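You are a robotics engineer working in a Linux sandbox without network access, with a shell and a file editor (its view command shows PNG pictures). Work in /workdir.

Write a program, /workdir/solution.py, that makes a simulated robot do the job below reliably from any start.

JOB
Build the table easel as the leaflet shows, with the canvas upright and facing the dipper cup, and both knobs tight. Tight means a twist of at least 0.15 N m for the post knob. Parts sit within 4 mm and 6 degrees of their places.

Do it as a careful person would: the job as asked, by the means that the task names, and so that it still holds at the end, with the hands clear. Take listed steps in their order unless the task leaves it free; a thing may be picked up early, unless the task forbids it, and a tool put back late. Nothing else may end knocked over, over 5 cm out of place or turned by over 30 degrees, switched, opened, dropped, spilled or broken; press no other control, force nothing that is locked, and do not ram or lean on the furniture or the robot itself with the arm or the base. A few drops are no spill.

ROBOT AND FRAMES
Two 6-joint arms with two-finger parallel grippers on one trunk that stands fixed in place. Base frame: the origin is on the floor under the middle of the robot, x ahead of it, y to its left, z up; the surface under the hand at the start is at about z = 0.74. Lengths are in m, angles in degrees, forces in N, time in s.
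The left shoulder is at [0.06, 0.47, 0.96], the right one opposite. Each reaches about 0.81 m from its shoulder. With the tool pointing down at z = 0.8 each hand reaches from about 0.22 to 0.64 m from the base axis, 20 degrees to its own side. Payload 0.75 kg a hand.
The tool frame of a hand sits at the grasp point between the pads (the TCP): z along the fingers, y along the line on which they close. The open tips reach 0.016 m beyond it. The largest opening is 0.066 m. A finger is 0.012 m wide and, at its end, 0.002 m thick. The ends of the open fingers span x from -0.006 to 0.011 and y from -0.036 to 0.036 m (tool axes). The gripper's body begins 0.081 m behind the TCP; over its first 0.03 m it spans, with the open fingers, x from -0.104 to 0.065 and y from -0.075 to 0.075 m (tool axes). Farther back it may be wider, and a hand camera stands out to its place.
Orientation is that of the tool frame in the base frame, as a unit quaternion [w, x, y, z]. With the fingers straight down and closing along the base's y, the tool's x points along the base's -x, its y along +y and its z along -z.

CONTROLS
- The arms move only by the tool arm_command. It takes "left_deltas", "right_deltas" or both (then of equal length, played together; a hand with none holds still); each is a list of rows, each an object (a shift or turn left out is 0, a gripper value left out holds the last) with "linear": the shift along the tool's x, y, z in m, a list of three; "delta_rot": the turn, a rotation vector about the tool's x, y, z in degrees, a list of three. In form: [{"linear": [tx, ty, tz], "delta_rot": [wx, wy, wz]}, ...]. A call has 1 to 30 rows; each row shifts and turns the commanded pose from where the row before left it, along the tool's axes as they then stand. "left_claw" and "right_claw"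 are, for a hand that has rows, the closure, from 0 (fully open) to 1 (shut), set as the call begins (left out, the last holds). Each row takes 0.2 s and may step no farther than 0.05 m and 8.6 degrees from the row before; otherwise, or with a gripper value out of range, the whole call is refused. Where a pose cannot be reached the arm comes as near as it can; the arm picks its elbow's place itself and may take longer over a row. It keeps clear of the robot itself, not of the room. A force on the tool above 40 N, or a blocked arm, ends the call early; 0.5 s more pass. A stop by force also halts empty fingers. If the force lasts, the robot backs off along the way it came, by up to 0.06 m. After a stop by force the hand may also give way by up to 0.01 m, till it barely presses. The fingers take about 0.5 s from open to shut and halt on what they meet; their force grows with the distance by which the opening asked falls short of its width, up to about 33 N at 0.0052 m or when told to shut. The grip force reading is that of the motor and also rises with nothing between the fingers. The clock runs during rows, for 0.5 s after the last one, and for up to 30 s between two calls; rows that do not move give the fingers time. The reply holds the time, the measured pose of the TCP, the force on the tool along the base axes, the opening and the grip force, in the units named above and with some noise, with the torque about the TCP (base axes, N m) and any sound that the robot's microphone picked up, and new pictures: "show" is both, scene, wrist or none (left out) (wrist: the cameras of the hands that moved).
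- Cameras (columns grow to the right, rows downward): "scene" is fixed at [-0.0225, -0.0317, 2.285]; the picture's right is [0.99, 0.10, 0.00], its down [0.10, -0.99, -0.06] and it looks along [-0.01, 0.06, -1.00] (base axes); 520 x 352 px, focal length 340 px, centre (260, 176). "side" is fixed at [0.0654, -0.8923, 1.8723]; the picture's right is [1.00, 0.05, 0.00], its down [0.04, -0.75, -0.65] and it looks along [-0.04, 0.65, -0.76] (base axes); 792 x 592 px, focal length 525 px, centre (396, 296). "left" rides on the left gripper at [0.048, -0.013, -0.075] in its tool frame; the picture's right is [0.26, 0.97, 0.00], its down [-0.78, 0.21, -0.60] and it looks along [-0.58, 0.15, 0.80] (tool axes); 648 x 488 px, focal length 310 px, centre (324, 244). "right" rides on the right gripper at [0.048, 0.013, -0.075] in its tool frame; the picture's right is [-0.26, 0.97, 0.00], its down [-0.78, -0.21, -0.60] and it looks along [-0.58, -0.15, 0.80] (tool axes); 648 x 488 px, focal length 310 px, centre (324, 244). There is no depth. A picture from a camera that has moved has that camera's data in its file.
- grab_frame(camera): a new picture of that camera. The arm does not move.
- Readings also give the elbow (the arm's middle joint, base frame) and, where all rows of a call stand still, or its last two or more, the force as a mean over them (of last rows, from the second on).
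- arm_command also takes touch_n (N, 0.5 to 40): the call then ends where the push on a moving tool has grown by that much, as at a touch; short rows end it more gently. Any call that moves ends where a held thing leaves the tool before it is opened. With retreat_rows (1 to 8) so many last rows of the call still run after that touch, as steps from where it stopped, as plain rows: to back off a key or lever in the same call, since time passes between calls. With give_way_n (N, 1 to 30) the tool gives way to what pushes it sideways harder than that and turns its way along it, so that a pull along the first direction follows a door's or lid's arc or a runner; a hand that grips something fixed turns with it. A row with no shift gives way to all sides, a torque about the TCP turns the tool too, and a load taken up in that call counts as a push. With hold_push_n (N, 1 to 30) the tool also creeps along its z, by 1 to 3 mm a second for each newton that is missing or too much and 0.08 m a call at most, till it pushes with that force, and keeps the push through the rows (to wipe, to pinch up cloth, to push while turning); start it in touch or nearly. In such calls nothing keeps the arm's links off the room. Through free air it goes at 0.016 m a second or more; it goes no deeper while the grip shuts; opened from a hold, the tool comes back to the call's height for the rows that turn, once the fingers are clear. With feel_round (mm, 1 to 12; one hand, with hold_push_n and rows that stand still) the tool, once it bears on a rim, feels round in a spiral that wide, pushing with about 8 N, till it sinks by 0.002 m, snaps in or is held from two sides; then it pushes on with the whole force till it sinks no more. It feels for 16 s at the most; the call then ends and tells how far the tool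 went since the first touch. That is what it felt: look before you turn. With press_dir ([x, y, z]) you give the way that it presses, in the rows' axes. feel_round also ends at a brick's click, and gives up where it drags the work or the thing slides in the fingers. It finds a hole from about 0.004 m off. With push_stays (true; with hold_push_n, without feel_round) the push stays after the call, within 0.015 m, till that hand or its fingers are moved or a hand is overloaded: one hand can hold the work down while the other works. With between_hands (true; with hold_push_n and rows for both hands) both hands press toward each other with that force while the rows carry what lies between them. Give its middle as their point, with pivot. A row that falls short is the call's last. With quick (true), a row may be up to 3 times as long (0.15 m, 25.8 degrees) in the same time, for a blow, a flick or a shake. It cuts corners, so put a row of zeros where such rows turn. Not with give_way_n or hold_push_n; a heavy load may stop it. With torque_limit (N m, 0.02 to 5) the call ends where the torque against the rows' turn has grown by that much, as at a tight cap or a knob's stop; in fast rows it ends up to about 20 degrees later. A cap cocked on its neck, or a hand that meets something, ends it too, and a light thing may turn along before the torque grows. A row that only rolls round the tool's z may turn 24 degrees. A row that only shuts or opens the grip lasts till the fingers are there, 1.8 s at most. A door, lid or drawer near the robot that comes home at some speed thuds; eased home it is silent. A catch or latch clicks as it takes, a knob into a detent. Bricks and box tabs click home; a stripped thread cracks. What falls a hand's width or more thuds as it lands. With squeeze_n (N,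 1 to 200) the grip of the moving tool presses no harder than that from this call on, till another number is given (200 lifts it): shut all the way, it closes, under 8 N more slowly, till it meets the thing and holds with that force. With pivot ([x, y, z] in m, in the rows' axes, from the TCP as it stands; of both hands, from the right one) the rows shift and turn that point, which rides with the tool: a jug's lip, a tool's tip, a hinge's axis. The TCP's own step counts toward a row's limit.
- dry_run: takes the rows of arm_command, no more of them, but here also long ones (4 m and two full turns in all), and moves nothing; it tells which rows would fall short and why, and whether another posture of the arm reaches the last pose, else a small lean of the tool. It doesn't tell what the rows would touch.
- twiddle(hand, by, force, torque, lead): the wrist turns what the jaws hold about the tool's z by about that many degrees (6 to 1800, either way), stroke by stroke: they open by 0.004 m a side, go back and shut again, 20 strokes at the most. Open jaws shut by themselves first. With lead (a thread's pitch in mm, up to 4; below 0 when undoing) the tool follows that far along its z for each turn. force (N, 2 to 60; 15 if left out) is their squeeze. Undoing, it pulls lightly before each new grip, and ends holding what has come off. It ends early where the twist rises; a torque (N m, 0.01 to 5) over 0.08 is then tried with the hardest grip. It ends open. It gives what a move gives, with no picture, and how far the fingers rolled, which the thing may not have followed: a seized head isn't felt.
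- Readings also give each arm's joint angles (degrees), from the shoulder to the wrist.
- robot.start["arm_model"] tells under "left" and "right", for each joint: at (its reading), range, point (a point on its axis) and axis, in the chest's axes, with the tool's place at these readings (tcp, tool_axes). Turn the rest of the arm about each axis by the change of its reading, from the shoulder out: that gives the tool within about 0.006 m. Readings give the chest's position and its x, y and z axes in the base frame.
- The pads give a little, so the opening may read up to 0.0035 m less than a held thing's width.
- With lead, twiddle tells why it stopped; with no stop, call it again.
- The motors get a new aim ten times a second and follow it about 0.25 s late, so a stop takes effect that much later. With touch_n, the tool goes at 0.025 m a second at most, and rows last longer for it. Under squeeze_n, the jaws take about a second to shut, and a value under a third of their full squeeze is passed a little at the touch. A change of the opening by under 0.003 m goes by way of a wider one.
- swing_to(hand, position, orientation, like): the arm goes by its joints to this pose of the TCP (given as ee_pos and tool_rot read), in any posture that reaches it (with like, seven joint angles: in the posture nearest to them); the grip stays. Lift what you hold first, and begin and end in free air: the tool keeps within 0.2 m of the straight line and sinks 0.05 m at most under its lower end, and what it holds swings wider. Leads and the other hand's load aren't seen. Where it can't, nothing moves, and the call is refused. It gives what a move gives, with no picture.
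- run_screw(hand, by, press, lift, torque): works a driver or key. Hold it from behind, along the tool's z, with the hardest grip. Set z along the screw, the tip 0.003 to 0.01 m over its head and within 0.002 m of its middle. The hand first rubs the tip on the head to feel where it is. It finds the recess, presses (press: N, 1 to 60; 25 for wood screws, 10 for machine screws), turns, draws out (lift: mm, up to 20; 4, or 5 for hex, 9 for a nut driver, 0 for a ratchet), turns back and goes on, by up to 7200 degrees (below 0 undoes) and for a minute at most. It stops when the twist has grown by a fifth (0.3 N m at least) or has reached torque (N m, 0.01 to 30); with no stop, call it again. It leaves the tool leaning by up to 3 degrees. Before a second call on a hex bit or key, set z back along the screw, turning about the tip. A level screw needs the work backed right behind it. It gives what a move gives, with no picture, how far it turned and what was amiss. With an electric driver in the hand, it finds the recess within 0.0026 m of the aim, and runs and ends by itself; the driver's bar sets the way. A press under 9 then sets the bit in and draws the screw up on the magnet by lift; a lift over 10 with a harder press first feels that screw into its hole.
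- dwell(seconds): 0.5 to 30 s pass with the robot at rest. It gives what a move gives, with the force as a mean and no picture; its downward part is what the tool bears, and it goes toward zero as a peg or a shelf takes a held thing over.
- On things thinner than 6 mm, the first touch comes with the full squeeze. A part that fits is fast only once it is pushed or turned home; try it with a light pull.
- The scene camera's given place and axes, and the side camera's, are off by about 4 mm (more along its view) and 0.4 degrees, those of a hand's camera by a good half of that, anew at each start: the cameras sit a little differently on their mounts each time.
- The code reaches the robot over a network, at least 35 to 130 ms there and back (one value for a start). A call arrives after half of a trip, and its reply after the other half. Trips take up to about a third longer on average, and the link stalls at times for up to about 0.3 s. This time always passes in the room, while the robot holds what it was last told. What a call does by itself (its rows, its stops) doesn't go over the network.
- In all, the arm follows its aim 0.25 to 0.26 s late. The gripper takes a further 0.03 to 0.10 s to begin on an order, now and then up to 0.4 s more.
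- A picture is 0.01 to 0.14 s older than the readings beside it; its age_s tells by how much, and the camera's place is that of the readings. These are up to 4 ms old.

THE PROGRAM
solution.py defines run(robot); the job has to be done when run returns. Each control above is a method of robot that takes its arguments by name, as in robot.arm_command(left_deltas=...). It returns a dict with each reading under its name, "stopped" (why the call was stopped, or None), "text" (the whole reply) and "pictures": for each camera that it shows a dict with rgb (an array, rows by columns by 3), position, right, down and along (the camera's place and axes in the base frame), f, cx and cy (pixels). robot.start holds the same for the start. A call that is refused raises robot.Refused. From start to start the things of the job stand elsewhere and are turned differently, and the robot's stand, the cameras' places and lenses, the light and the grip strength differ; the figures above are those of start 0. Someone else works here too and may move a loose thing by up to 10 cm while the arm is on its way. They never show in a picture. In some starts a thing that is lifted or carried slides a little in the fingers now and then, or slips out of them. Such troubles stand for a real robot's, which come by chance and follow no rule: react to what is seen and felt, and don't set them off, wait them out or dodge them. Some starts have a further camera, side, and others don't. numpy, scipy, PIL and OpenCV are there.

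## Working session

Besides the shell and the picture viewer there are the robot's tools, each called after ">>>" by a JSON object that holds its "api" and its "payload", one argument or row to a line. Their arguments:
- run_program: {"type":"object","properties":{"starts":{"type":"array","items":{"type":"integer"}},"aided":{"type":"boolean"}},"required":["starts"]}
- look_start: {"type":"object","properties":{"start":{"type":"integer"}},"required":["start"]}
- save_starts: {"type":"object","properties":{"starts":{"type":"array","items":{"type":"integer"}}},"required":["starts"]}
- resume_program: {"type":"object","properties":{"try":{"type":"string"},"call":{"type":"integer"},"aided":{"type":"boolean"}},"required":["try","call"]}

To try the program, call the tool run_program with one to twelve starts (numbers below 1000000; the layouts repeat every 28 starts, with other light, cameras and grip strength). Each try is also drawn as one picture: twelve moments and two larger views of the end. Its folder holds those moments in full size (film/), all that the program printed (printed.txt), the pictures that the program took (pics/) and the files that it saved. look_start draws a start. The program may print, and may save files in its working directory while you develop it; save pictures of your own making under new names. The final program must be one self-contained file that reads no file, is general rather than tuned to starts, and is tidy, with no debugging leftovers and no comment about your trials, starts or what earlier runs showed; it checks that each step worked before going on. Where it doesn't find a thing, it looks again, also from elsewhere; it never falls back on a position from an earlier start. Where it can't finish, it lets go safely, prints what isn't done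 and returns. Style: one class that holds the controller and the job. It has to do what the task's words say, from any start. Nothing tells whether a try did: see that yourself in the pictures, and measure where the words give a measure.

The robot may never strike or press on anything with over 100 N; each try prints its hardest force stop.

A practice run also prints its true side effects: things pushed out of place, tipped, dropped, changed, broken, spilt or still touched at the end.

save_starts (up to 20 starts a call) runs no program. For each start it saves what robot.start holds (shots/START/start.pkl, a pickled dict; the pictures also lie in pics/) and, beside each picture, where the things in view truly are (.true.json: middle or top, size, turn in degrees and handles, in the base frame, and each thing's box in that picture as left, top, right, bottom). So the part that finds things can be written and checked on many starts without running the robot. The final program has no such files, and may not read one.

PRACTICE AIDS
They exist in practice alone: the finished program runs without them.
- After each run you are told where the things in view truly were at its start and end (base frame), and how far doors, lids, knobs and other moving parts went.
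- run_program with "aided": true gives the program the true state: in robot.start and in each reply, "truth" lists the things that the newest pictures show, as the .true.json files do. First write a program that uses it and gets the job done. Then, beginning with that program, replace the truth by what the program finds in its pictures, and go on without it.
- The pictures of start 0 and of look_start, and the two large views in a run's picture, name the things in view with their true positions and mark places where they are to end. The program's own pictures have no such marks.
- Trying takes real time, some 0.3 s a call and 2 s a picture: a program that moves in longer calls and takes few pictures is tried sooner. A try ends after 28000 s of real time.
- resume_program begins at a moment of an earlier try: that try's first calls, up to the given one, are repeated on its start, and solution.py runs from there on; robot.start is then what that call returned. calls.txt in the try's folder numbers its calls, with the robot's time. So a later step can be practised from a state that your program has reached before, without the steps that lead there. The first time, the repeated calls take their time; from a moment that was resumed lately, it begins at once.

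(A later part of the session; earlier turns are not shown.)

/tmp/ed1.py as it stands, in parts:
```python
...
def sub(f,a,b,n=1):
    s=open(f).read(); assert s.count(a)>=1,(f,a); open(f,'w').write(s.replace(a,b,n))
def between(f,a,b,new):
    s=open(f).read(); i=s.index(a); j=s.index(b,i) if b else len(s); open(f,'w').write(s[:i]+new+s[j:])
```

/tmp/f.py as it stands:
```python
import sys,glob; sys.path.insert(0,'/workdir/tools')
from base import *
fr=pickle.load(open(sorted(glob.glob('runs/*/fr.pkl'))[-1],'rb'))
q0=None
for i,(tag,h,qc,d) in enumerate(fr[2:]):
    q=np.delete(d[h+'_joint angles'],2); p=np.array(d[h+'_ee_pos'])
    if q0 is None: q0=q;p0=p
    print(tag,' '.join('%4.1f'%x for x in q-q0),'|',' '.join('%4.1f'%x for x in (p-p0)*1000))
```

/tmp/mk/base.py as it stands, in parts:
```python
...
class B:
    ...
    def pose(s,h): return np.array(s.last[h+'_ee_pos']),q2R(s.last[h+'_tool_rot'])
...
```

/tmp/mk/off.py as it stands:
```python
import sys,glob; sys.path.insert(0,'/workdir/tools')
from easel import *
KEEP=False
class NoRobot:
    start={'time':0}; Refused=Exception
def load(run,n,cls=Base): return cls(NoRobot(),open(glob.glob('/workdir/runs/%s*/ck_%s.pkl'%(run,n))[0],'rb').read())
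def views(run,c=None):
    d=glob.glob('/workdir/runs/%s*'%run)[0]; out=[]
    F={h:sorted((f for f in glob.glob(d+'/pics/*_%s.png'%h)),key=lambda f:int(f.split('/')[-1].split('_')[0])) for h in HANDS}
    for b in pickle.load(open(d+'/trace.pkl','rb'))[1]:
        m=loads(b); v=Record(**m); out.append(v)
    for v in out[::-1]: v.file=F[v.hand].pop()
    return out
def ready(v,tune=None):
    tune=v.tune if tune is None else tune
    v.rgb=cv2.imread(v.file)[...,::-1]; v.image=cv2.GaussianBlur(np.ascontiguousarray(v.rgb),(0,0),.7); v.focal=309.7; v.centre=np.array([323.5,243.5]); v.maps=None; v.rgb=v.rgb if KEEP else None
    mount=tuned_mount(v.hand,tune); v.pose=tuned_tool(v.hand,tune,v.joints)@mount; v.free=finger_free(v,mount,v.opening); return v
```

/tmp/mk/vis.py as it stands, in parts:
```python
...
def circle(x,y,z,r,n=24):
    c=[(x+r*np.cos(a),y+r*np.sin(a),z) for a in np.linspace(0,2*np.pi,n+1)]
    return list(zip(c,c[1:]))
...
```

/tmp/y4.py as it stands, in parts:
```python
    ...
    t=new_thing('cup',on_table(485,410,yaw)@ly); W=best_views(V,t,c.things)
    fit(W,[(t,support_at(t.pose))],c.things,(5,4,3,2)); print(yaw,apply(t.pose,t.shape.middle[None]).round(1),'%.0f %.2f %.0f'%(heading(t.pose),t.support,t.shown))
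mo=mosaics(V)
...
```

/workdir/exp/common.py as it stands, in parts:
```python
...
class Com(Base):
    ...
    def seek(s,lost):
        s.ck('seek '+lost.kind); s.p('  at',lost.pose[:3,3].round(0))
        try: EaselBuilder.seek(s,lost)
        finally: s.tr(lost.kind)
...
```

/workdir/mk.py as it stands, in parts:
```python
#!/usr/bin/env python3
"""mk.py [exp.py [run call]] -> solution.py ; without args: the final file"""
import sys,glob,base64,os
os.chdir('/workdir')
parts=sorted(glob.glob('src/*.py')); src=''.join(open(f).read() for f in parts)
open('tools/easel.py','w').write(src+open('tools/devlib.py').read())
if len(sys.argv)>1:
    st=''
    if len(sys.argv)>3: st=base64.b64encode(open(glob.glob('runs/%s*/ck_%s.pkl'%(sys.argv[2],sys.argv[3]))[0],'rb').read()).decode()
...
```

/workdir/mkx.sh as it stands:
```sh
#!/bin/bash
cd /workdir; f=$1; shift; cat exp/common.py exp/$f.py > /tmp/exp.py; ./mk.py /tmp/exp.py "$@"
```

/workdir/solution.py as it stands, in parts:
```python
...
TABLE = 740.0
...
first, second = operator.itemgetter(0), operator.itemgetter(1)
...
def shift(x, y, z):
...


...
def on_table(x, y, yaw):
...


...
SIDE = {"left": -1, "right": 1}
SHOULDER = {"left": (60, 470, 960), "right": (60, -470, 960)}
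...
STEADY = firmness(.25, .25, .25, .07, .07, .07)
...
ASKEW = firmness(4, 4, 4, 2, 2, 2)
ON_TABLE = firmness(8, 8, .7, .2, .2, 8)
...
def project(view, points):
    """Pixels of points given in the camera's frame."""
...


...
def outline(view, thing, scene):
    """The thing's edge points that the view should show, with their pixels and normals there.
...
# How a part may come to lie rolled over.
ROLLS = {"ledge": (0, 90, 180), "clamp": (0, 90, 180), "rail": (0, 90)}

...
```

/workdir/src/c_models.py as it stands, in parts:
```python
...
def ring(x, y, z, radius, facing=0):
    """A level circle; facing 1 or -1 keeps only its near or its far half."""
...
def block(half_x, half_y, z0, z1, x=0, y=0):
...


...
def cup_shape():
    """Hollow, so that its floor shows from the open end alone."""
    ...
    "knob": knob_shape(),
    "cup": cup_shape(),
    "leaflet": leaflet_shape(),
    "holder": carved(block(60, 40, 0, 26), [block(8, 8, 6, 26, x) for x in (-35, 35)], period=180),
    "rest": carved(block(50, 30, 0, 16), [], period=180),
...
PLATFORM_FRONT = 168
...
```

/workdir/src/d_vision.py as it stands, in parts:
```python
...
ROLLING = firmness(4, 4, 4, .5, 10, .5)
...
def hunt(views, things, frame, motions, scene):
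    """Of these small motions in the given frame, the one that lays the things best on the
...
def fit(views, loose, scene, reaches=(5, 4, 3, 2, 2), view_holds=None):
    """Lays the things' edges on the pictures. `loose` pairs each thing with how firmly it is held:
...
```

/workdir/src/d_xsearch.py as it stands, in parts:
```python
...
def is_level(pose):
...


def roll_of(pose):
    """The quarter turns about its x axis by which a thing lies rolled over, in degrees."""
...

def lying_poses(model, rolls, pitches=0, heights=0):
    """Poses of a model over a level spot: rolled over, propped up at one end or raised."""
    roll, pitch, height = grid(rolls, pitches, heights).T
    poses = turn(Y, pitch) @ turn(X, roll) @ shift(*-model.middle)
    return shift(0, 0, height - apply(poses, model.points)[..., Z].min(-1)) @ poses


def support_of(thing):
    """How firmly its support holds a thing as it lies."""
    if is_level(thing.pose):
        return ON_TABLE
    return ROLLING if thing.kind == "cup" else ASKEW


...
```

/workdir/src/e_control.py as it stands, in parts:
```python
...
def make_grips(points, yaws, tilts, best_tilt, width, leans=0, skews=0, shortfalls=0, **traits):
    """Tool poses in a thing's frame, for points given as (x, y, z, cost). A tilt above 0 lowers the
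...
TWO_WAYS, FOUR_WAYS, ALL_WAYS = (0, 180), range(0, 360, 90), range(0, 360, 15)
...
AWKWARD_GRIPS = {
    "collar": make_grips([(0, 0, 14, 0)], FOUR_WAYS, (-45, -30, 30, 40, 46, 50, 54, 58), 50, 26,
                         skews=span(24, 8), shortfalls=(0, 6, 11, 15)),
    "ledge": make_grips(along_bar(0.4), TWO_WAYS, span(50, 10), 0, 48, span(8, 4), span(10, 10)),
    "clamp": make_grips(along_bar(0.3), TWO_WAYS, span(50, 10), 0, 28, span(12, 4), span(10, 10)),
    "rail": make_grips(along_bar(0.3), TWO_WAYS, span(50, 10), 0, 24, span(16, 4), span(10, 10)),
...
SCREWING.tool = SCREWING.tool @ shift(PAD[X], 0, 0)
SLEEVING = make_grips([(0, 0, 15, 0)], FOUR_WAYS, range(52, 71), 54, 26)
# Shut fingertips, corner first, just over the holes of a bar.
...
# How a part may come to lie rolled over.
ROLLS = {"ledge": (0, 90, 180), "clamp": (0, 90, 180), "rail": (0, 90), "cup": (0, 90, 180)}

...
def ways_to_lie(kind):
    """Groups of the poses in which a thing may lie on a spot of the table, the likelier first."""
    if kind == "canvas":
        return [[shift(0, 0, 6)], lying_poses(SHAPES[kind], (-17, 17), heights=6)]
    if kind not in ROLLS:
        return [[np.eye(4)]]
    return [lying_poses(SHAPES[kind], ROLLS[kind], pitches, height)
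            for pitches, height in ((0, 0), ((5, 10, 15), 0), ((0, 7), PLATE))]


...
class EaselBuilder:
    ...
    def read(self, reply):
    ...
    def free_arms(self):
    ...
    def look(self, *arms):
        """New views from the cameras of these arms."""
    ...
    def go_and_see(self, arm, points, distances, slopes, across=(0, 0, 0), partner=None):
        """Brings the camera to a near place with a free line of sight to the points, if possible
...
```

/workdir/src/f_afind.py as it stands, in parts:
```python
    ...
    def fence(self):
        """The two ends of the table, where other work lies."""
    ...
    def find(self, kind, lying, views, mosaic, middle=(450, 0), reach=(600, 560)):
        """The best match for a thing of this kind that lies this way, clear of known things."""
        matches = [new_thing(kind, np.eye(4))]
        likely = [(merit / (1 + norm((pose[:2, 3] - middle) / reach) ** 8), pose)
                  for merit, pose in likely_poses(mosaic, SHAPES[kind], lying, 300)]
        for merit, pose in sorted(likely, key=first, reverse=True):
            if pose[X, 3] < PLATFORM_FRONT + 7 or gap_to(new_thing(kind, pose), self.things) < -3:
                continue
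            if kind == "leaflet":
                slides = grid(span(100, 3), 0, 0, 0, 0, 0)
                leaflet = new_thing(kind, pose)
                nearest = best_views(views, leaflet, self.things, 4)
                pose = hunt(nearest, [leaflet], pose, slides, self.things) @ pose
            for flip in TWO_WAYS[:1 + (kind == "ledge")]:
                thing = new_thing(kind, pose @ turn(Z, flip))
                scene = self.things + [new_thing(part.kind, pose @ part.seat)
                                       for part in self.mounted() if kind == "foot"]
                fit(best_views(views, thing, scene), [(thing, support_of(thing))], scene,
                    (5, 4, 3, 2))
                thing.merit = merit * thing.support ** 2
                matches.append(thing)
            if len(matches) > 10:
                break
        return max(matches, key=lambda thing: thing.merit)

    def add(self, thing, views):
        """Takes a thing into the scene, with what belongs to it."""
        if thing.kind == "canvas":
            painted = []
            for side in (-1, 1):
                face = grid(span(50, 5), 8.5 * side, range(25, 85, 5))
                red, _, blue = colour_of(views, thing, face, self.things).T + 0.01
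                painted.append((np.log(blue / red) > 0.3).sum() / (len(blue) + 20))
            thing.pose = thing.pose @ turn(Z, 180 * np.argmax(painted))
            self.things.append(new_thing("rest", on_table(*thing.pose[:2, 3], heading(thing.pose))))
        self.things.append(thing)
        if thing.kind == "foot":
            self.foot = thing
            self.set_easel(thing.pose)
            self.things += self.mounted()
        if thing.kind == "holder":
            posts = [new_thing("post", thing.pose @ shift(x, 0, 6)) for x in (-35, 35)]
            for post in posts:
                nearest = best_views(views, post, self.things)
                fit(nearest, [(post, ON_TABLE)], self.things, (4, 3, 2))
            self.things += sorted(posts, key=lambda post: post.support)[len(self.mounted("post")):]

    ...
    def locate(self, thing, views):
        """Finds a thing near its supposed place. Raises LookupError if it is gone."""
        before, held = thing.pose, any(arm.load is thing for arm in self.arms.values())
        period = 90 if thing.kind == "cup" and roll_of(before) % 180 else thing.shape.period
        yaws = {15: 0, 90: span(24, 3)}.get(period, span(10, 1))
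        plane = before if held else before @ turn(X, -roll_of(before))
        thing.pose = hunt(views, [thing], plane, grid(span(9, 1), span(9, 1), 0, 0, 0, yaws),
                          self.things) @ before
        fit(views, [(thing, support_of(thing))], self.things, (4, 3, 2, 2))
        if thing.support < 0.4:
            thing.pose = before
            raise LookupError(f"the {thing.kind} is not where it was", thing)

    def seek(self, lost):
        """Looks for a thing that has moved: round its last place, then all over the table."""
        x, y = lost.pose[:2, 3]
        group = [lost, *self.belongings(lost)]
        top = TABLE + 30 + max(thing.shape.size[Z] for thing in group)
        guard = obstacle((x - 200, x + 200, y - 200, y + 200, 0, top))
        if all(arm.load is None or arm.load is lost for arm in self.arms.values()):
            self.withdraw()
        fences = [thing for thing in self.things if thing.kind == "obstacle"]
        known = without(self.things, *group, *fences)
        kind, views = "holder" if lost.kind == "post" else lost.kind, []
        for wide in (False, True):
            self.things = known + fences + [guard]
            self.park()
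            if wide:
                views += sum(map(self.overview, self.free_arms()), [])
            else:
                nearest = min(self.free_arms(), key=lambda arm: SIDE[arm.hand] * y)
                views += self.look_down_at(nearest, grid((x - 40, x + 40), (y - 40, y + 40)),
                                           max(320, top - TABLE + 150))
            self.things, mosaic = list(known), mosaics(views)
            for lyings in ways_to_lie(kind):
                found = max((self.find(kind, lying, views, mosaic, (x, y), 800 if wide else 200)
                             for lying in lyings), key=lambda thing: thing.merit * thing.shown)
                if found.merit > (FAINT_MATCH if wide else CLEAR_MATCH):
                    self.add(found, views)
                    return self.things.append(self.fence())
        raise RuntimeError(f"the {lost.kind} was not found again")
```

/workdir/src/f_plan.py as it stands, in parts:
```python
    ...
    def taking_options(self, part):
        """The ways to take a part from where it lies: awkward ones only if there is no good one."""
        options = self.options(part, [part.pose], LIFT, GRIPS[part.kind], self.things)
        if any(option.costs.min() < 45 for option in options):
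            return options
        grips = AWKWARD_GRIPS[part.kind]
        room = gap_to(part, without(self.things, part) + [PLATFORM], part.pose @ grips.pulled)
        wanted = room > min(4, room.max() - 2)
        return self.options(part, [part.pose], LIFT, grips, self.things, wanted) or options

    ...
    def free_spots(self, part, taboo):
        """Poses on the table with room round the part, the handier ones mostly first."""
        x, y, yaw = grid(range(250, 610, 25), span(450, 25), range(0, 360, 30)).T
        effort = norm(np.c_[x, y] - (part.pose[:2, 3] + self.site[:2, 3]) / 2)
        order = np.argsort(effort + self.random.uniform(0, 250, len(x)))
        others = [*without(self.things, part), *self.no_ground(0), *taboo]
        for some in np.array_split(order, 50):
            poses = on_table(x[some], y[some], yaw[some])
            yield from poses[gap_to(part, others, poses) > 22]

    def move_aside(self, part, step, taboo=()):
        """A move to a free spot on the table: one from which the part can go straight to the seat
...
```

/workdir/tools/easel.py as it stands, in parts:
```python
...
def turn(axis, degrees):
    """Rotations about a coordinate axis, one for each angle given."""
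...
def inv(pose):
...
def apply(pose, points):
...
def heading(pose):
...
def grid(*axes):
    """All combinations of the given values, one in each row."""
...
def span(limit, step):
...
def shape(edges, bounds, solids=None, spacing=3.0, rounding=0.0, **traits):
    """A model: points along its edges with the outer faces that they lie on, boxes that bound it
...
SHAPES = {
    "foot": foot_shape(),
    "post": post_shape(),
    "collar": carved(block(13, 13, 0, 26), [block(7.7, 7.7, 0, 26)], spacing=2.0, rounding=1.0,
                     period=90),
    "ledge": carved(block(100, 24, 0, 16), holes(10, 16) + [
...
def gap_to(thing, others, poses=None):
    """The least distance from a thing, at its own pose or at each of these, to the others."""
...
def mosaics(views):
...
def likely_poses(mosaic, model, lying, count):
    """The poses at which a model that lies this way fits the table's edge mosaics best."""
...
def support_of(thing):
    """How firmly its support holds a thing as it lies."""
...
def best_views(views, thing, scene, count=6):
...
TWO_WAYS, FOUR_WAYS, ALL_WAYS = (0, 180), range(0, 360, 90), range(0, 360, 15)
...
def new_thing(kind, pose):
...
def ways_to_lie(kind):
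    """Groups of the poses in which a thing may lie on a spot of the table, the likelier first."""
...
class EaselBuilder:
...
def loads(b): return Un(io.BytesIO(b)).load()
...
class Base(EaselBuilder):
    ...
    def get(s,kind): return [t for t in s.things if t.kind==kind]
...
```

View /workdir/view/b.png

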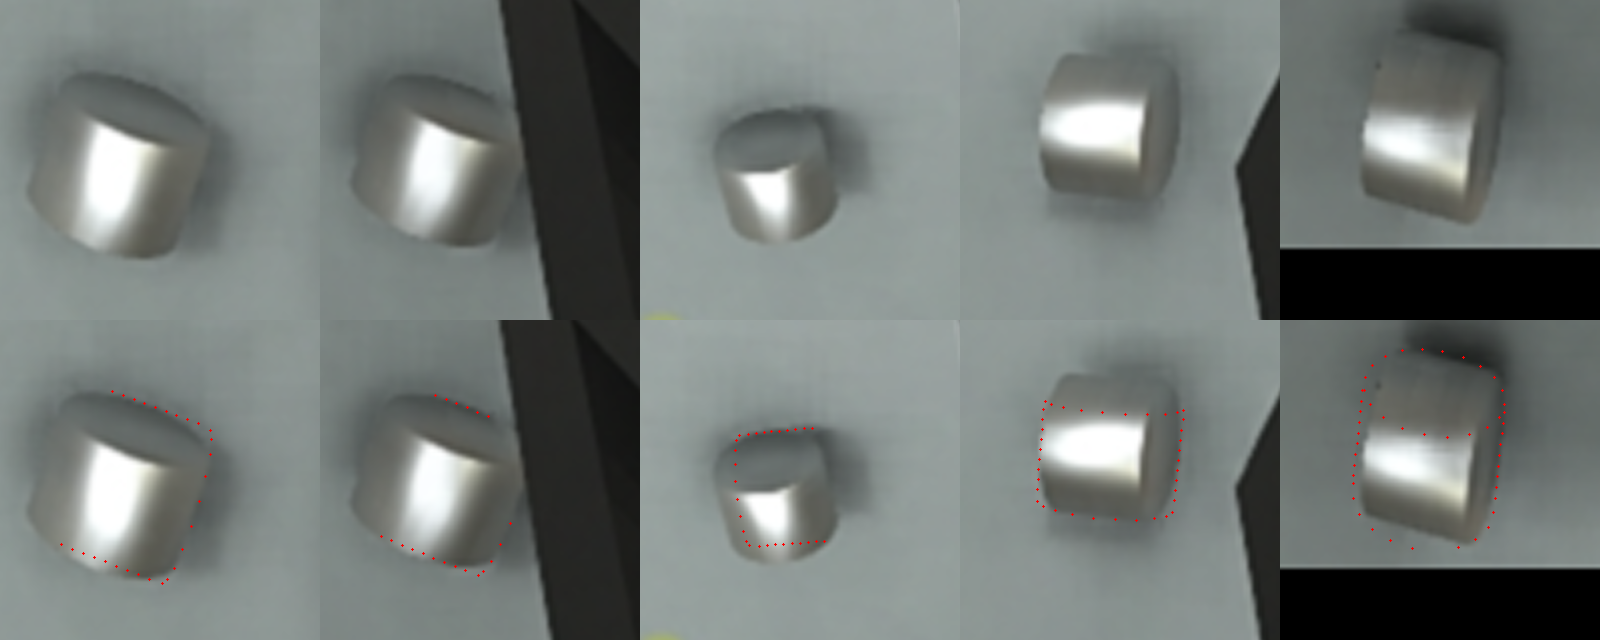

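```bash
cd /workdir && sed -i 's/support_at(t.pose)/support_of(t)/' /tmp/y4.py && ./py /tmp/y4.py
```

```text
30 [((-19, -11, 19), 2), ((-19, -8, 19), 3), ((-19, -6, 19), 2), ((-19, -3, 19), 3), ((-19, 0, 19), 2), ((-19, 3, 19), 3), ((-19, 6, 19), 2), ((-19, 8, 19), 3), ((-19, 11, 19), 2), ((-13, -14, 32), 3), ((-13, 14, 32), 3), ((-9, -14, 35), 3), ((-9, 14, 35), 3), ((-3, -14, 37), 3), ((-3, 14, 37), 3), ((3, -14, 37), 3), ((3, 14, 37), 3), ((9, -14, 35), 3), ((9, 14, 35), 3), ((13, -14, 32), 2), ((13, 14, 32), 3), ((19, -11, 19), 3), ((19, -8, 19), 2), ((19, -6, 19), 3), ((19, -3, 19), 2), ((19, 0, 19), 3), ((19, 3, 19), 2), ((19, 6, 19), 3), ((19, 8, 19), 2), ((19, 11, 19), 3)]
0 [[488.6 409.8 757. ]] 4 0.25 191
30 [[484.8 406.2 765.5]] 24 0.45 132
60 [[485.1 408.9 758.7]] 52 0.30 128
90 [[487.5 411.8 759.9]] 92 0.28 125
120 [[485.1 410.5 761.7]] 116 0.39 135
150 [[484.  407.8 759.2]] 144 0.25 139
180 [[488.6 409.7 757.5]] -170 0.35 106
210 [[485.4 408.2 762.5]] -157 0.42 112
240 [[484.9 409.2 758.9]] -129 0.26 131
270 [[487.4 411.7 760.6]] -92 0.30 167
300 [[484.9 410.2 762.6]] -64 0.43 194
330 [[484.8 410.5 758.4]] -32 0.18 200
upright rank 0 in fence 0 m 0.51 top 0.51 [[488. 408. 754.]] 12
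side rank 3 in fence 3 m 0.53 top 0.55 [[492. 406. 759.]] -163
nf 9 lim 45 rank 3 in fence 2 m 0.53 top 0.55 [[490. 408. 759.]] -68
nf 9 lim 63 rank 7 in fence 3 m 0.48 top 0.55 [[494. 406. 759.]] 21
nf 9 lim 81 rank 6 in fence 3 m 0.45 top 0.53 [[490. 406. 759.]] 108
nf 4 lim 45 rank 4 in fence 2 m 0.51 top 0.62 [[492. 406. 759.]] -162
nf 4 lim 63 rank 18 in fence 9 m 0.43 top 0.62 [[494. 406. 759.]] 21
nf 4 lim 81 rank 42 in fence 16 m 0.38 top 0.59 [[490. 406. 759.]] 108
nf 2 lim 45 rank 22 in fence 9 m 0.49 top 0.69 [[492. 406. 759.]] -162Traceback (most recent call last):
  File "/tmp/y4.py", line 21, in <module>
    easel.template=lambda m,l:(np.array(pts),np.array(al,float)); rank('nf %d lim %d'%(nf,lim),ly)
                                                                  ~~~~^^^^^^^^^^^^^^^^^^^^^^^^^^^^
  File "/tmp/y4.py", line 13, in rank
    i=[k for k,(m,p) in enumerate(L) if norm(apply(p,SHAPES['cup'].middle[None])[0,:2]-(485,410))<12][0]
      ~~~~~~~~~~~~~~~~~~~~~~~~~~~~~~~~~~~~~~~~~~~~~~~~~~~~~~~~~~~~~~~~~~~~~~~~~~~~~~~~~~~~~~~~~~~~~~~^^^
IndexError: list index out of range
```

```bash
cd /workdir && cat > /tmp/y5.py <<'EOF'
from off import *
run='049_start274'; c=load(run,814)
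cup=c.get('cup')[0]; c.things=[t for t in c.things if t is not cup and t.kind!='obstacle']
ly=ways_to_lie('cup')[0][1]
for hi in (827,850):
  V=[ready(v) for v in views(run) if 814<v.n<=hi]; mo=mosaics(V)
  L=[(m,p) for m,p in likely_poses(mo,SHAPES['cup'],ly,300) if p[0,3]>175 and gap_to(new_thing('cup',p),c.things)>-3][:6]
  for m,p in L:
    out=[]
    for flip in FOUR_WAYS:
        t=new_thing('cup',p@inv(ly)@turn(Z,flip)@ly); W=best_views(V,t,c.things)
        fit(W,[(t,support_of(t))],c.things,(5,4,3,2)); out.append('%s %.0f %.2f/%.0f'%(apply(t.pose,t.shape.middle[None]).round(0)[0],heading(t.pose),t.support,t.shown))
    print('%.2f'%m,' | '.join(out))
EOF
./py /tmp/y5.py
```

```text
0.57 [486. 411. 758.] -64 0.44/77 | [487. 409. 760.] 19 0.49/30 | [486. 411. 758.] 116 0.44/55 | [487. 410. 760.] -159 0.48/29
0.54 [492. 388. 758.] 91 0.36/69 | [491. 389. 761.] -177 0.52/40 | [492. 388. 759.] -89 0.38/98 | [492. 389. 759.] 5 0.53/39
0.54 [393. 158. 760.] -2 0.08/132 | [391. 159. 760.] 89 0.09/92 | [393. 160. 759.] 178 0.06/191 | [391. 158. 760.] -87 0.10/101
0.50 [ 350. -126.  759.] -7 0.00/0 | [ 350. -126.  759.] 83 0.00/0 | [ 350. -126.  759.] 173 0.00/0 | [ 350. -126.  759.] -97 0.00/0
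0.49 [ 245. -119.  758.] -2 0.34/22 | [ 244. -120.  762.] 89 0.31/40 | [ 245. -118.  759.] 173 0.31/46 | [ 244. -120.  762.] -92 0.31/26
0.48 [237. -90. 760.] -1 0.43/23 | [241. -91. 759.] 87 0.19/40 | [237. -90. 760.] 178 0.31/40 | [241. -90. 759.] -91 0.23/26
0.55 [ 230. -349.  757.] -4 0.44/56 | [ 230. -353.  757.] 101 0.33/62 | [ 230. -352.  755.] 178 0.38/53 | [ 231. -354.  760.] -82 0.30/42
0.54 [393. 158. 760.] -0 0.08/132 | [391. 159. 760.] 89 0.09/94 | [393. 160. 758.] 179 0.05/190 | [391. 158. 760.] -88 0.10/101
0.54 [491. 403. 755.] -169 0.49/109 | [490. 400. 760.] -76 0.72/220 | [491. 405. 754.] 12 0.46/128 | [490. 400. 759.] 103 0.69/154
0.53 [491. 388. 760.] 91 0.36/147 | [492. 390. 757.] -174 0.40/108 | [492. 388. 760.] -89 0.36/202 | [491. 390. 760.] -0 0.28/149
0.52 [ 553. -505.  759.] 88 0.47/33 | [ 555. -501.  758.] 177 0.41/44 | [ 553. -505.  759.] -92 0.40/48 | [ 554. -501.  759.] -2 0.42/32
0.50 [ 560. -588.  757.] -56 0.60/19 | [ 560. -590.  760.] 25 0.34/36 | [ 560. -588.  758.] 124 0.52/19 | [ 562. -589.  760.] -149 0.40/53
```

```bash
cd /workdir && cat > /tmp/y6.py <<'EOF'
from off import *
run='049_start274'; c=load(run,814)
cup=c.get('cup')[0]; c.things=[t for t in c.things if t is not cup and t.kind!='obstacle']
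ly=ways_to_lie('cup')[0][1]
for hi in (827,850):
  V=[ready(v) for v in views(run) if 814<v.n<=hi]; mo=mosaics(V)
  L=[(m,p) for m,p in likely_poses(mo,SHAPES['cup'],ly,300) if p[0,3]>175 and gap_to(new_thing('cup',p),c.things)>-3][:10]
  for m,p in L:
    out=[]
    for flip,yaws in ((0,span(90,6)),(0,span(45,5)),(90,span(45,5))):
        t=new_thing('cup',p@inv(ly)@turn(Z,flip)@ly); W=best_views(V,t,c.things); t0=time.time()
        t.pose=hunt(W,[t],p@inv(ly),grid(span(14,2),span(14,2),0,0,0,yaws),c.things)@t.pose
        fit(W,[(t,support_of(t))],c.things,(5,4,3,2)); out.append('%s %.0f %.2f/%.0f %.1fs'%(apply(t.pose,t.shape.middle[None]).round(0)[0],heading(t.pose),t.support,t.shown,time.time()-t0))
    print('%.2f'%m,' | '.join(out))
EOF
./py /tmp/y6.py
```

```text
0.57 [490. 400. 758.] -76 0.65/88 0.2s | [490. 400. 759.] -76 0.65/88 0.1s | [489. 402. 761.] 13 0.66/34 0.0s
0.54 [490. 400. 758.] 103 0.57/62 0.1s | [490. 400. 758.] 103 0.57/62 0.1s | [489. 402. 760.] -165 0.67/34 0.1s
0.54 [392. 171. 759.] 83 0.05/70 0.1s | [392. 151. 759.] -7 0.13/137 0.1s | [391. 153. 759.] 91 0.12/114 0.1s
0.50 [ 350. -126.  759.] -7 0.00/0 0.0s | [ 350. -126.  759.] -7 0.00/0 0.0s | [ 350. -126.  759.] 83 0.00/0 0.0s
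0.49 [ 236. -120.  759.] -1 0.48/21 0.1s | [ 236. -120.  759.] -1 0.52/21 0.0s | [ 246. -122.  760.] 83 0.31/38 0.1s
0.48 [236. -94. 759.] -1 0.39/23 0.1s | [236. -94. 759.] -2 0.39/23 0.0s | [250. -89. 760.] 93 0.36/32 0.1s
0.45 [429. -14. 755.] 169 0.39/132 0.1s | [429.   1. 758.] 84 0.54/71 0.1s | [426. -16. 760.] 167 0.46/127 0.1s
0.44 [393. 168. 758.] -2 0.06/131 0.1s | [393. 180. 758.] 85 0.06/88 0.1s | [393. 169. 758.] -180 0.05/188 0.1s
0.42 [230. 127. 759.] 47 0.03/17 0.0s | [230. 127. 759.] 44 0.03/16 0.0s | [254. 108. 757.] 71 0.27/34 0.0s
0.41 [360. 163. 758.] 96 0.04/75 0.2s | [356. 145. 758.] 169 0.18/195 0.1s | [361. 170. 758.] -90 0.26/78 0.1s
0.55 [ 227. -347.  754.] -2 0.54/56 0.2s | [ 227. -348.  755.] -1 0.56/56 0.1s | [ 236. -344.  757.] 88 0.26/69 0.1s
0.54 [391. 171. 759.] 83 0.04/69 0.1s | [392. 155. 758.] -7 0.08/135 0.1s | [391. 152. 759.] 91 0.12/104 0.1s
0.54 [491. 403. 756.] -169 0.50/109 0.2s | [491. 403. 757.] -168 0.50/107 0.1s | [490. 400. 760.] -76 0.72/220 0.1s
0.53 [490. 400. 759.] 103 0.69/154 0.2s | [490. 400. 759.] 103 0.69/154 0.1s | [491. 403. 756.] -168 0.48/107 0.1s
0.52 [ 552. -505.  759.] 91 0.44/33 0.1s | [ 552. -505.  759.] 90 0.45/33 0.1s | [ 554. -500.  759.] 177 0.43/44 0.1s
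0.50 [ 564. -594.  759.] -54 0.55/19 0.0s | [ 561. -590.  755.] -57 0.57/19 0.0s | [ 569. -587.  759.] 35 0.38/35 0.0s
0.49 [ 567. -592.  759.] -51 0.49/31 0.1s | [ 563. -590.  760.] -151 0.41/52 0.0s | [ 561. -590.  755.] -55 0.61/19 0.0s
0.49 [ 558. -650.  759.] -69 0.51/20 0.0s | [ 557. -649.  757.] -51 0.13/20 0.0s | [ 565. -653.  758.] 12 0.34/38 0.0s
0.49 [ 474. -586.  758.] 177 0.35/102 0.1s | [ 474. -587.  758.] 176 0.35/102 0.1s | [ 476. -606.  759.] -76 0.34/69 0.1s
0.47 [ 228. -313.  755.] 2 0.49/59 0.1s | [ 228. -313.  755.] 3 0.49/58 0.1s | [ 236. -341.  756.] 90 0.34/70 0.1s
```

```bash
cd /workdir && cat > /tmp/e2.py <<'EOF'
exec(open('/tmp/ed1.py').read())
sub('src/c_models.py','''    "cup": cup_shape(),
''','''    "cup": cup_shape(),
    "cup floor": shape(ring(0, 0, 2, 18), [block(12, 12, 0, 2)]),
''')
sub('src/e_control.py',''', "rail": (0, 90), "cup": (0, 90, 180)}''',''', "rail": (0, 90)}''')
sub('src/e_control.py','''    if kind not in ROLLS:
''','''    if kind == "cup":
        return [[np.eye(4)], lying_poses(SHAPES[kind], 90)]
    if kind not in ROLLS:
''')
sub('src/e_control.py','''SLEEVING =''','''TIPPING = make_grips([(0, 0, 9, 0), (0, 0, 19, 0)], (90, 270), span(135, 15), 0, 38)
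SLEEVING =''')
sub('src/f_plan.py','''        grips = AWKWARD_GRIPS[part.kind]
''','''        grips = TIPPING if is_fallen_cup(part) else AWKWARD_GRIPS[part.kind]
''')
sub('src/f_plan.py','''        """Poses on the table with room round the part, the handier ones mostly first."""
''','''        """Poses on the table with room round the part, the handier ones mostly first. A fallen cup
        may also be left on its side."""
''')
sub('src/f_plan.py','''            poses = on_table(x[some], y[some], yaw[some])
''','''            poses = on_table(x[some], y[some], yaw[some])
            if is_fallen_cup(part):
                poses = poses @ self.random.choice(lying_poses(part.shape, span(90, 90)), len(some))
''')
sub('src/d_xsearch.py','''def lying_poses(''','''def is_fallen_cup(thing):
    return thing.kind == "cup" and roll_of(thing.pose) != 0


def lying_poses(''')
sub('src/d_xsearch.py','''    if is_level(thing.pose):
        return ON_TABLE
    return ROLLING if thing.kind == "cup" else ASKEW
''','''    if is_level(thing.pose):
        return ON_TABLE
    return ROLLING if can_roll(thing) else ASKEW
''')
sub('src/d_xsearch.py','''def lying_poses(''','''def can_roll(thing):
    return thing.kind == "cup" and abs(roll_of(thing.pose)) == 90


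def lying_poses(''')
sub('src/f_afind.py','''        before, held = thing.pose, any(arm.load is thing for arm in self.arms.values())
        period = 90 if thing.kind == "cup" and roll_of(before) % 180 else thing.shape.period
        yaws = {15: 0, 90: span(24, 3)}.get(period, span(10, 1))
''','''        period = 90 if can_roll(thing) else thing.shape.period
        yaws = {15: 0, 90: span(24, 3)}.get(period, span(10, 1))
        before, held = thing.pose, any(arm.load is thing for arm in self.arms.values())
''')
between('src/f_afind.py','''            if pose[X, 3] < PLATFORM_FRONT + 7 or''','''                scene = self.things + [new_thing(part.kind''','''            rough = new_thing(kind, pose)
            if pose[X, 3] < PLATFORM_FRONT + 7 or gap_to(rough, self.things) < -3:
                continue
            for thing in (new_thing(kind, alike) for alike in self.lookalikes(rough, views)):
''')
sub('src/f_afind.py','''    def add(self, thing, views):''','''    def lookalikes(self, thing, views):
        """The poses to try for a rough match, where the mosaics do not tell one from another."""
        if thing.kind == "leaflet":
            motions = grid(span(100, 3), 0, 0, 0, 0, 0)
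        elif can_roll(thing):
            motions = grid(span(14, 2), 0, span(14, 2), 0, span(90, 6), 0)
        else:
            return thing.pose @ turn(Z, TWO_WAYS[:1 + (thing.kind == "ledge")])
        middle = thing.pose @ shift(*thing.shape.middle)
        nearest = best_views(views, thing, self.things, 4)
        return [hunt(nearest, [thing], middle, motions, self.things) @ thing.pose]

    def add(self, thing, views):''')
sub('src/f_afind.py','''                    self.add(found, views)
                    return self.things.append(self.fence())
        raise RuntimeError(f"the {lost.kind} was not found again")
''','''                    self.add(found, views)
                    self.things.append(self.fence())
                    if kind == "cup" and lost.pose[Z, 3] > TABLE + 8:
                        self.look_into(found)
                    return
        raise RuntimeError(f"the {lost.kind} was not found again")

    def look_into(self, cup):
        """Sees which end of a cup is open after a fall: only there the edge of its floor shows."""
        arm = min(self.free_arms(), key=lambda arm: SIDE[arm.hand] * cup.pose[Y, 3])
        reversal = shift(0, 0, cup.shape.size[Z]) @ turn(Y, 180)
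        if cup.pose[:3, Z] @ (cup.pose[:3, 3] - SHOULDER[arm.hand]) > 0:
            cup.pose = cup.pose @ reversal
        self.go_and_see(arm, apply(cup.pose, SHAPES["cup floor"].points), (160, 220), (25, 35, 75))
        views = self.look(arm)
        with contextlib.suppress(LookupError):
            self.locate(cup, views)
        floor = new_thing("cup floor", cup.pose)
        fit(views, [(floor, STEADY)], self.things, (2,))
        if floor.support < 0.35:
            cup.pose = cup.pose @ reversal
''')
EOF
python3 /tmp/e2.py && ./mk.py && cp /tmp/solution_046.py solution.py && awk 'length>100{print FILENAME": "FNR}' src/*.py; cat tools/mock.py
cat > /tmp/y7.py <<'EOF'
from off import *
import sys,re
tiles=[]
for d in sorted(glob.glob('/workdir/runs/04[59]_start*')):
    run=d.split('/')[-1]
    L=[l for l in open(d+'/log.txt') if 'locate cup' in l]
    n=int(re.match(r'\[(\d+)',L[-1]).group(1))
    v=[ready(v) for v in views(run) if v.n==n][0]
    things=[new_thing(k,p) for k,p in v.things if k!='obstacle']; cup=[t for t in things if t.kind=='cup'][0]
    cup.pose=hunt([v],[cup],cup.pose,grid(span(9,1),span(9,1),0,0,0,0),things)@cup.pose
    fit([v],[(cup,ON_TABLE)],things,(4,3,2,2))
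    fl=new_thing('cup floor',cup.pose); fit([v],[(fl,STEADY)],things,(2,))
    print(run,L[-1].split('sup')[1].strip(),'new %.2f/%.0f floor %.2f/%.1f'%(cup.support,cup.shown,fl.support,fl.shown))
    px=project(v,apply(inv(v.pose)@cup.pose,np.array([[0,0,14.]])))[0]
    M=np.array([[2,0,100-2*px[0]],[0,2,100-2*px[1]]]); im=cv2.warpAffine(v.image[...,::-1].copy(),M,(200,200),flags=cv2.INTER_CUBIC)
    for p in outline(v,fl,things).pixels: cv2.circle(im,tuple(int(a) for a in M@[*p,1]),1,(0,0,255),-1)
    tiles.append(im)
cv2.imwrite('view/b.png',np.vstack([np.hstack(tiles[i:i+8]) for i in range(0,24,8)]))
EOF
./py /tmp/y7.py
```

```text
from virt import *
import virt
class Rob:
    class Refused(Exception): pass
    n=0; t=0; seen={}; truth=None
    def dwell(s,seconds): s.n+=1; return s.c.reply()
class M(V):
    """kinematic stand-in: arms go where they are sent, vision finds things where they are supposed"""
    def __init__(s,k):
        V.__init__(s,k); s.robot=Rob(); s.robot.c=s; s.sightings=[1]; s.site=None; s.k=k; s.spun=0; s.notes=[]; s.low=99
        for a in s.arms.values(): a.aim=a.target=a.joints; a.way=np.zeros(6); a.shut=False; a.push=0
    def reply(s,arm=None):
        s.robot.n+=1
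        for a in s.arms.values():
            if a.load: a.load.pose=s.tool(a)@a.hold
        r={'stopped':None}
        for h,a in s.arms.items(): r[h+'_wrist_torque']=-s.tool(a)[:3,2]*(.04+max(0,s.spun-2160)*.007)
        return r
    def steer(s,arm,aims,**o):
        t=tool_pose(arm.hand,np.vstack([arm.aim,aims])); st=untwist(inv(t[:-1])@t[1:])
        roll=norm(st[:,:5])<1e-3
        if not (norm(st[:,:3]).max()<50 and (norm(st[:,3:])<np.where(roll,24,8.6)).all()): s.notes.append('ROW %s'%st[norm(st[:,3:]).argmax()].round(1))
        if slack(aims).min()<-.5: s.notes.append('LIMIT %s'%aims[slack(aims).argmin()].round(0))
        if arm.shut and not arm.load: s.spun+=SIDE[arm.hand]*(arm.target-arm.joints)[5]
        arm.aim=aims[-1]; arm.joints=arm.target; s.robot.t+=.2*len(aims)+1.5; return s.reply()
    def swing_leg(s,arm,joints):
        arm.way=np.tanh((joints-arm.joints)/.3); arm.aim=joints-lag(arm.hand,joints,arm.way); arm.joints=arm.target=joints; s.robot.t+=2.2; s.reply(); return True
    def set_jaws(s,arm,opening):
        EaselBuilder.set_jaws(s,arm,opening); arm.opening=opening or arm.move.width-1
    def way_is_free(s,arm,stops,margins,cruising):
        r=EaselBuilder.way_is_free(s,arm,stops,margins,cruising); s.tries=getattr(s,'tries',0)+1
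        if r:
            s.cr=getattr(s,'cr',[])+[(cruising,s.tries)]; s.tries=0
            if cruising<30: s.notes.append('cruise %.0f %s %s'%(cruising,margins.round(0),arm.load and arm.load.kind))
        return r
    def look(s,*arms): s.robot.t+=1; s.robot.n+=1; return [None]*len(arms)
    def locate(s,t,v): pass
    def seek(s,t):
        s.notes.append('seek'); s.park()
    def draw_out(s,m):
        EaselBuilder.draw_out(s,m); m.thing.pose=m.goal; s.notes.append('hook %s %s'%(m.thing.kind,m.goal[:2,3].round(0)))
    def see_load(s,arm,v): pass
    def learn_from_easel(s,v): s.spun=0
    def fit_easel(s,v,*o):
        s.set_easel(s.foot.pose)
        for p in s.mounted(): p.support=1
        return True
    def post_watchers(s,*a):
        w=EaselBuilder.post_watchers(s,*a)
        if len(w)<2: s.notes.append('alone:'+a[1].kind)
        return w
    def build(s):
        s.choose_site()
        for step in s.steps:
            if s.get(step.kind): s.persist(functools.partial(s.advance,step),8,step.kind)
def mock(k):
    t=time.time(); c=M(k)
    try: c.build(); c.withdraw(); r='ok'
    except Exception as e: r='FAIL %r %s %s'%(e,[s.kind for s in c.steps if not s.part][:1],[f.name for f in traceback.extract_tb(e.__traceback__)][2:])
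    print(k,r,c.robot.n,'calls %.0f s'%c.robot.t,' '.join(dict.fromkeys(c.notes)),'routes %d tries %d'%(len(c.cr),sum(b for a,b in c.cr)),'cpu %.0f'%(time.time()-t),flush=True); return c
if __name__=='__main__':
    for k in map(int,sys.argv[1:]): mock(k)
045_start235 0.56/60 err 6/6 new 0.68/56 floor 0.69/7.0
045_start236 0.73/51 err 4/2 new 0.77/56 floor 0.78/7.0
045_start237 0.67/47 err 4/3 new 0.68/54 floor 0.67/7.0
045_start238 0.71/52 err 3/3 new 0.75/52 floor 0.74/7.0
045_start239 0.71/47 err 7/7 new 0.74/53 floor 0.78/7.0
045_start240 0.70/55 err 5/6 new 0.65/54 floor 0.78/7.0
045_start241 0.56/51 err 3/1 new 0.58/56 floor 0.78/7.0
045_start242 0.65/61 err 8/7 new 0.65/56 floor 0.69/7.0
045_start244 0.50/61 err 1/1 new 0.65/56 floor 0.78/7.0
045_start245 0.64/60 err 3/4 new 0.64/54 floor 0.78/7.0
045_start246 0.62/62 err 5/2 new 0.69/56 floor 0.67/7.0
045_start250 0.74/62 err 4/4 new 0.75/56 floor 0.67/7.0
049_start247 0.75/49 err 7/7 new 0.81/54 floor 0.80/8.0
049_start248 0.61/56 err 7/4 new 0.67/56 floor 0.78/7.0
049_start249 0.56/52 err 1/4 new 0.69/52 floor 0.78/7.0
049_start251 0.64/56 err 6/4 new 0.80/51 floor 0.80/8.0
049_start252 0.57/62 err 9/7 new 0.65/56 floor 0.78/7.0
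049_start255 0.68/54 err 3/1 new 0.74/54 floor 0.78/7.0
049_start258 0.70/56 err 3/4 new 0.69/51 floor 0.78/7.0
049_start261 0.59/54 err 1/6 new 0.67/54 floor 0.78/7.0
049_start268 0.74/58 err 7/7 new 0.82/52 floor 0.55/7.0
049_start272 0.61/56 err 1/6 new 0.73/56 floor 0.78/7.0
049_start274 0.68/62 err 3/4 new 0.72/56 floor 0.78/7.0
049_start420 0.65/51 err 8/5 new 0.70/56 floor 0.78/7.0
```

View /workdir/view/b.png

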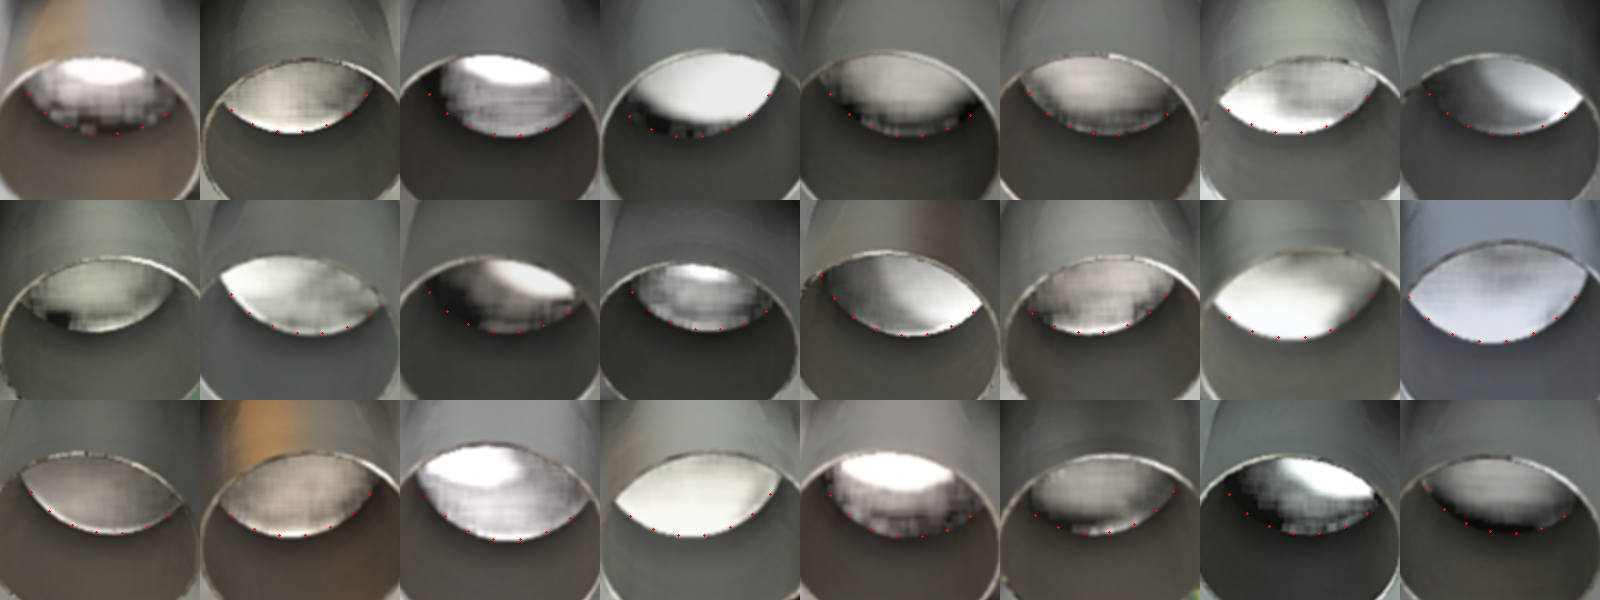

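```bash
cd /workdir && cat >> exp/common.py <<'EOF'
    def look_into(s,cup):
        g=globals(); old=g['fit']; got=[]
        def spy(v,loose,*a,**k):
            old(v,loose,*a,**k)
            if loose[0][0].kind=='cup floor': got.append(loose[0][0])
        g['fit']=spy
        try: EaselBuilder.look_into(s,cup)
        finally: g['fit']=old
        s.p('INTO floor %.2f/%.0f'%(got[0].support,got[0].shown),'roll',roll_of(cup.pose),'axis',cup.pose[:3,2].round(2))
EOF
cat > exp/cupx.py <<'EOF'
class Dev(Com):
    def main(s):
        s.seek(s.get('cup')[0]); s.run()
EOF
./mkx.sh cupx 049_start274 814; grep -n "^81[2-6]" runs/049_start274/calls.txt | cut -c1-200
```

```text
812:812 1352.5 s arm_command
813:813 1354.2 s swing_to
814:814 1355.2 s swing_to
815:815 1357.0 s arm_command
816:816 1359.2 s arm_command
```

>>> {"api": "resume_program", "payload": {
  "try": "049_start274",
  "call": 814,
  "aided": true
}}

```text
start 274: the program ran to its end; ended at 1503 s after 99 calls; force stops 0; side effects: none; picture: runs/050_start274/film.png
truly, at the start (base frame, m): easel foot middle [0.475, 0.129, 0.759], turned 179.0 degrees; easel post middle [0.691, 0.274, 0.851], turned -80.0 degrees; square collar middle [0.572, 0.342, 0.753], turned -49.0 degrees; easel post middle [0.704, 0.205, 0.851], turned -80.0 degrees; square collar middle [0.605, 0.257, 0.753], turned -124.0 degrees; grooved ledge middle [0.405, 0.371, 0.748], turned -83.0 degrees; landscape canvas middle [0.478, -0.051, 0.791], turned -92.0 degrees; clamp bar middle [0.392, -0.097, 0.748], turned -96.0 degrees; head rail middle [0.297, -0.162, 0.746], turned -81.0 degrees; dipper cup middle [0.314, 0.304, 0.754], turned -69.0 degrees; post knob middle [0.665, 0.088, 0.748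], turned -171.0 degrees; post knob middle [0.626, -0.061, 0.748], turned -141.0 degrees; canvas rest middle [0.478, -0.051, 0.748], turned -92.0 degrees; post holder middle [0.698, 0.239, 0.753], turned -80.0 degrees; long frame moulding middle [0.47, 0.691, 0.751], turned -2.0 degrees
truly, at the end (base frame, m): easel foot middle [0.347, 0.007, 0.759], turned -92.0 degrees; easel post middle [0.367, -0.074, 0.855], turned 177.0 degrees; square collar middle [0.371, 0.086, 0.791], turned -2.0 degrees; easel post middle [0.371, 0.086, 0.855], turned 177.0 degrees; square collar middle [0.366, -0.074, 0.791], turned -92.0 degrees; grooved ledge middle [0.359, 0.006, 0.812], turned -92.0 degrees; landscape canvas middle [0.369, 0.006, 0.86], turned -91.0 degrees; clamp bar middle [0.369, 0.006, 0.909], turned -92.0 degrees; head rail middle [0.37, 0.006, 0.942], turned -91.0 degrees; dipper cup middle [0.303, 0.007, 0.766], turned 32.0 degrees; post knob middle [0.371, 0.086, 0.956], turned -125.0 degrees; post knob middle [0.367, -0.074, 0.956], turned 34.0 degrees
The easel is built.
```

```bash
cd /workdir; ./lg 050 274; ./st 050_start274
```

```text
[814 1358s] CK seek cup cpu 1
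[814 1358s]   at [ 387.  243. 1014.]
[814 1358s] CK withdraw cpu 1
[827 1373s] find cup [570. 231. 740.] 12 m 0.28 s 0.78/136 err 7/0 
[827 1373s] find cup [568. 246. 760.] -27 m 0.06 s 0.40/55 err 21/6 roll 90 pitch -0
[850 1403s] find cup [570. 231. 740.] 13 m 0.48 s 0.80/269 err 7/1 
[854 1409s]   locate cup [-0.5 -0.7 -0.1 -3.8] sup 0.54/61 err 8/3
[854 1409s] INTO floor 0.05/12 roll 180.0 axis [-0.  0. -1.]
    truth dipper cup [0.568, 0.238, 0.754] -108.0 180 [0.74, 0.768] 
[854 1409s] CK step cup rss 185 cpu 6
[854 1409s] take cup left cost 82 tilt -45 [570. 230. 768.] [412.88 268.  ]
[858 1416s]   locate cup [-0.4  0.2 -0.2 -0. ] sup 0.88/43 err 29/3
[861 1423s]   settled in 1 [ 0.6  0.4 -0.1]
[862 1424s]   grip 36.3 23.7 [ 1.2 -0.3 -0.  -0.2 -0.3  0.3]
[875 1443s]   locate cup [-2.4  0.5 -0.6 -0. ] sup 0.72/43 err 16/2
[875 1443s] CK step cup rss 185 cpu 8
[875 1443s] take cup left cost 27 tilt 40 [414. 266. 759.] final
[881 1451s]   locate cup [ 0.8 -0.9 -2.9  0. ] sup 0.71/64 err 18/1
[884 1458s]   settled in 1 [-0.7  0.2  0.2]
[885 1459s]   grip 36.7 24.4 [ 0.2  0.1 -0.   0.1 -0.1 -0.1]
[895 1474s]   foot 0.3 2.6 0.4 0.7 0.0 -1.4 | foot 0.76/157 post 0.68/6 post 0.00/0 knob 0.00/0 cup 0.66/49 
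[895 1474s]   foot 0.0 -0.3 0.0 -0.2 0.0 0.1 | foot 0.79/159 post 0.67/6 post 0.00/0 knob 0.00/0 cup 0.67/49 
[895 1474s]   hold [ 0.3  2.6  1.4  0.9 -0.  -0. ] 2
[898 1478s]   foot 0.6 0.4 -0.1 0.1 -0.1 0.0 | foot 0.76/122 post 0.66/6 post 0.00/0 knob 0.00/0 cup 0.82/64 
[898 1478s]   foot -0.1 -0.3 0.0 0.0 0.0 0.0 | foot 0.79/122 post 0.67/6 post 0.00/0 knob 0.00/0 cup 0.83/64 
[898 1478s]   hold [-0.5 -0.2 -0.2 -0.2  0.8  0. ] 2
[900 1484s]   settled in 2 [-0.5 -0.1  0.4 -0.5 -0.1  0.4 -0.5 -0.1  0.4 -0.5 -0.1  0.4]
[901 1487s]   h 0.7 [-0.1 -0.3 -0. ] [-2.2, 4.8, 2.3]
[902 1487s]   foot -0.3 -0.4 -0.3 -0.4 -0.1 0.0 | foot 0.72/95 post 0.66/6 post 0.00/0 knob 0.00/0 cup 0.89/41 
[902 1487s]   foot -0.2 -0.2 0.1 -0.0 -0.0 0.0 | foot 0.71/95 post 0.66/6 post 0.00/0 knob 0.00/0 cup 0.89/41 
[902 1487s]   hold [-0.2  0.6  0.2  0.  -0.2 -0. ] 2
[902 1487s]   h 0.9 [-0.2 -1.2 -0.1] [-1.8, 6.9, 4.9]
[902 1487s]   LOWER cup True
[905 1492s]   foot 0.5 0.6 -0.3 0.0 0.2 0.0 | foot 0.80/146 post 0.66/5 post 0.56/4 cup 0.87/85 SEAT -0.4 -0.1 0.2 -0.0 0.1 -0.1
[905 1492s] calib 31 med 1.4 max 2.6 [1.6 2.3]
[905 1492s] CK withdraw cpu 13
The easel is built.
[913 1503s] CK end cpu 13
real 116 s cpu 13
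['854', '858', '875', '881', '895', '898', '902', '905']
```

```bash
cd /workdir && ./st 050_start274 854 875 881 858 905 && cp view/a.png view/b.png; ./py - <<'EOF'
from off import *
L=pickle.load(open('runs/050_start274/trace.pkl','rb'))[1]
for b in L[-3:]:
    m=loads(b); print(m['n'],[(t['centre'],t['tilt']) for t in m['truth'] if 'cup' in t['name']])
EOF
```

```text
902 [([0.303, 0.007, 0.766], 1)]
905 [([0.303, 0.007, 0.766], 0)]
905 [([0.303, 0.007, 0.766], 0)]
```

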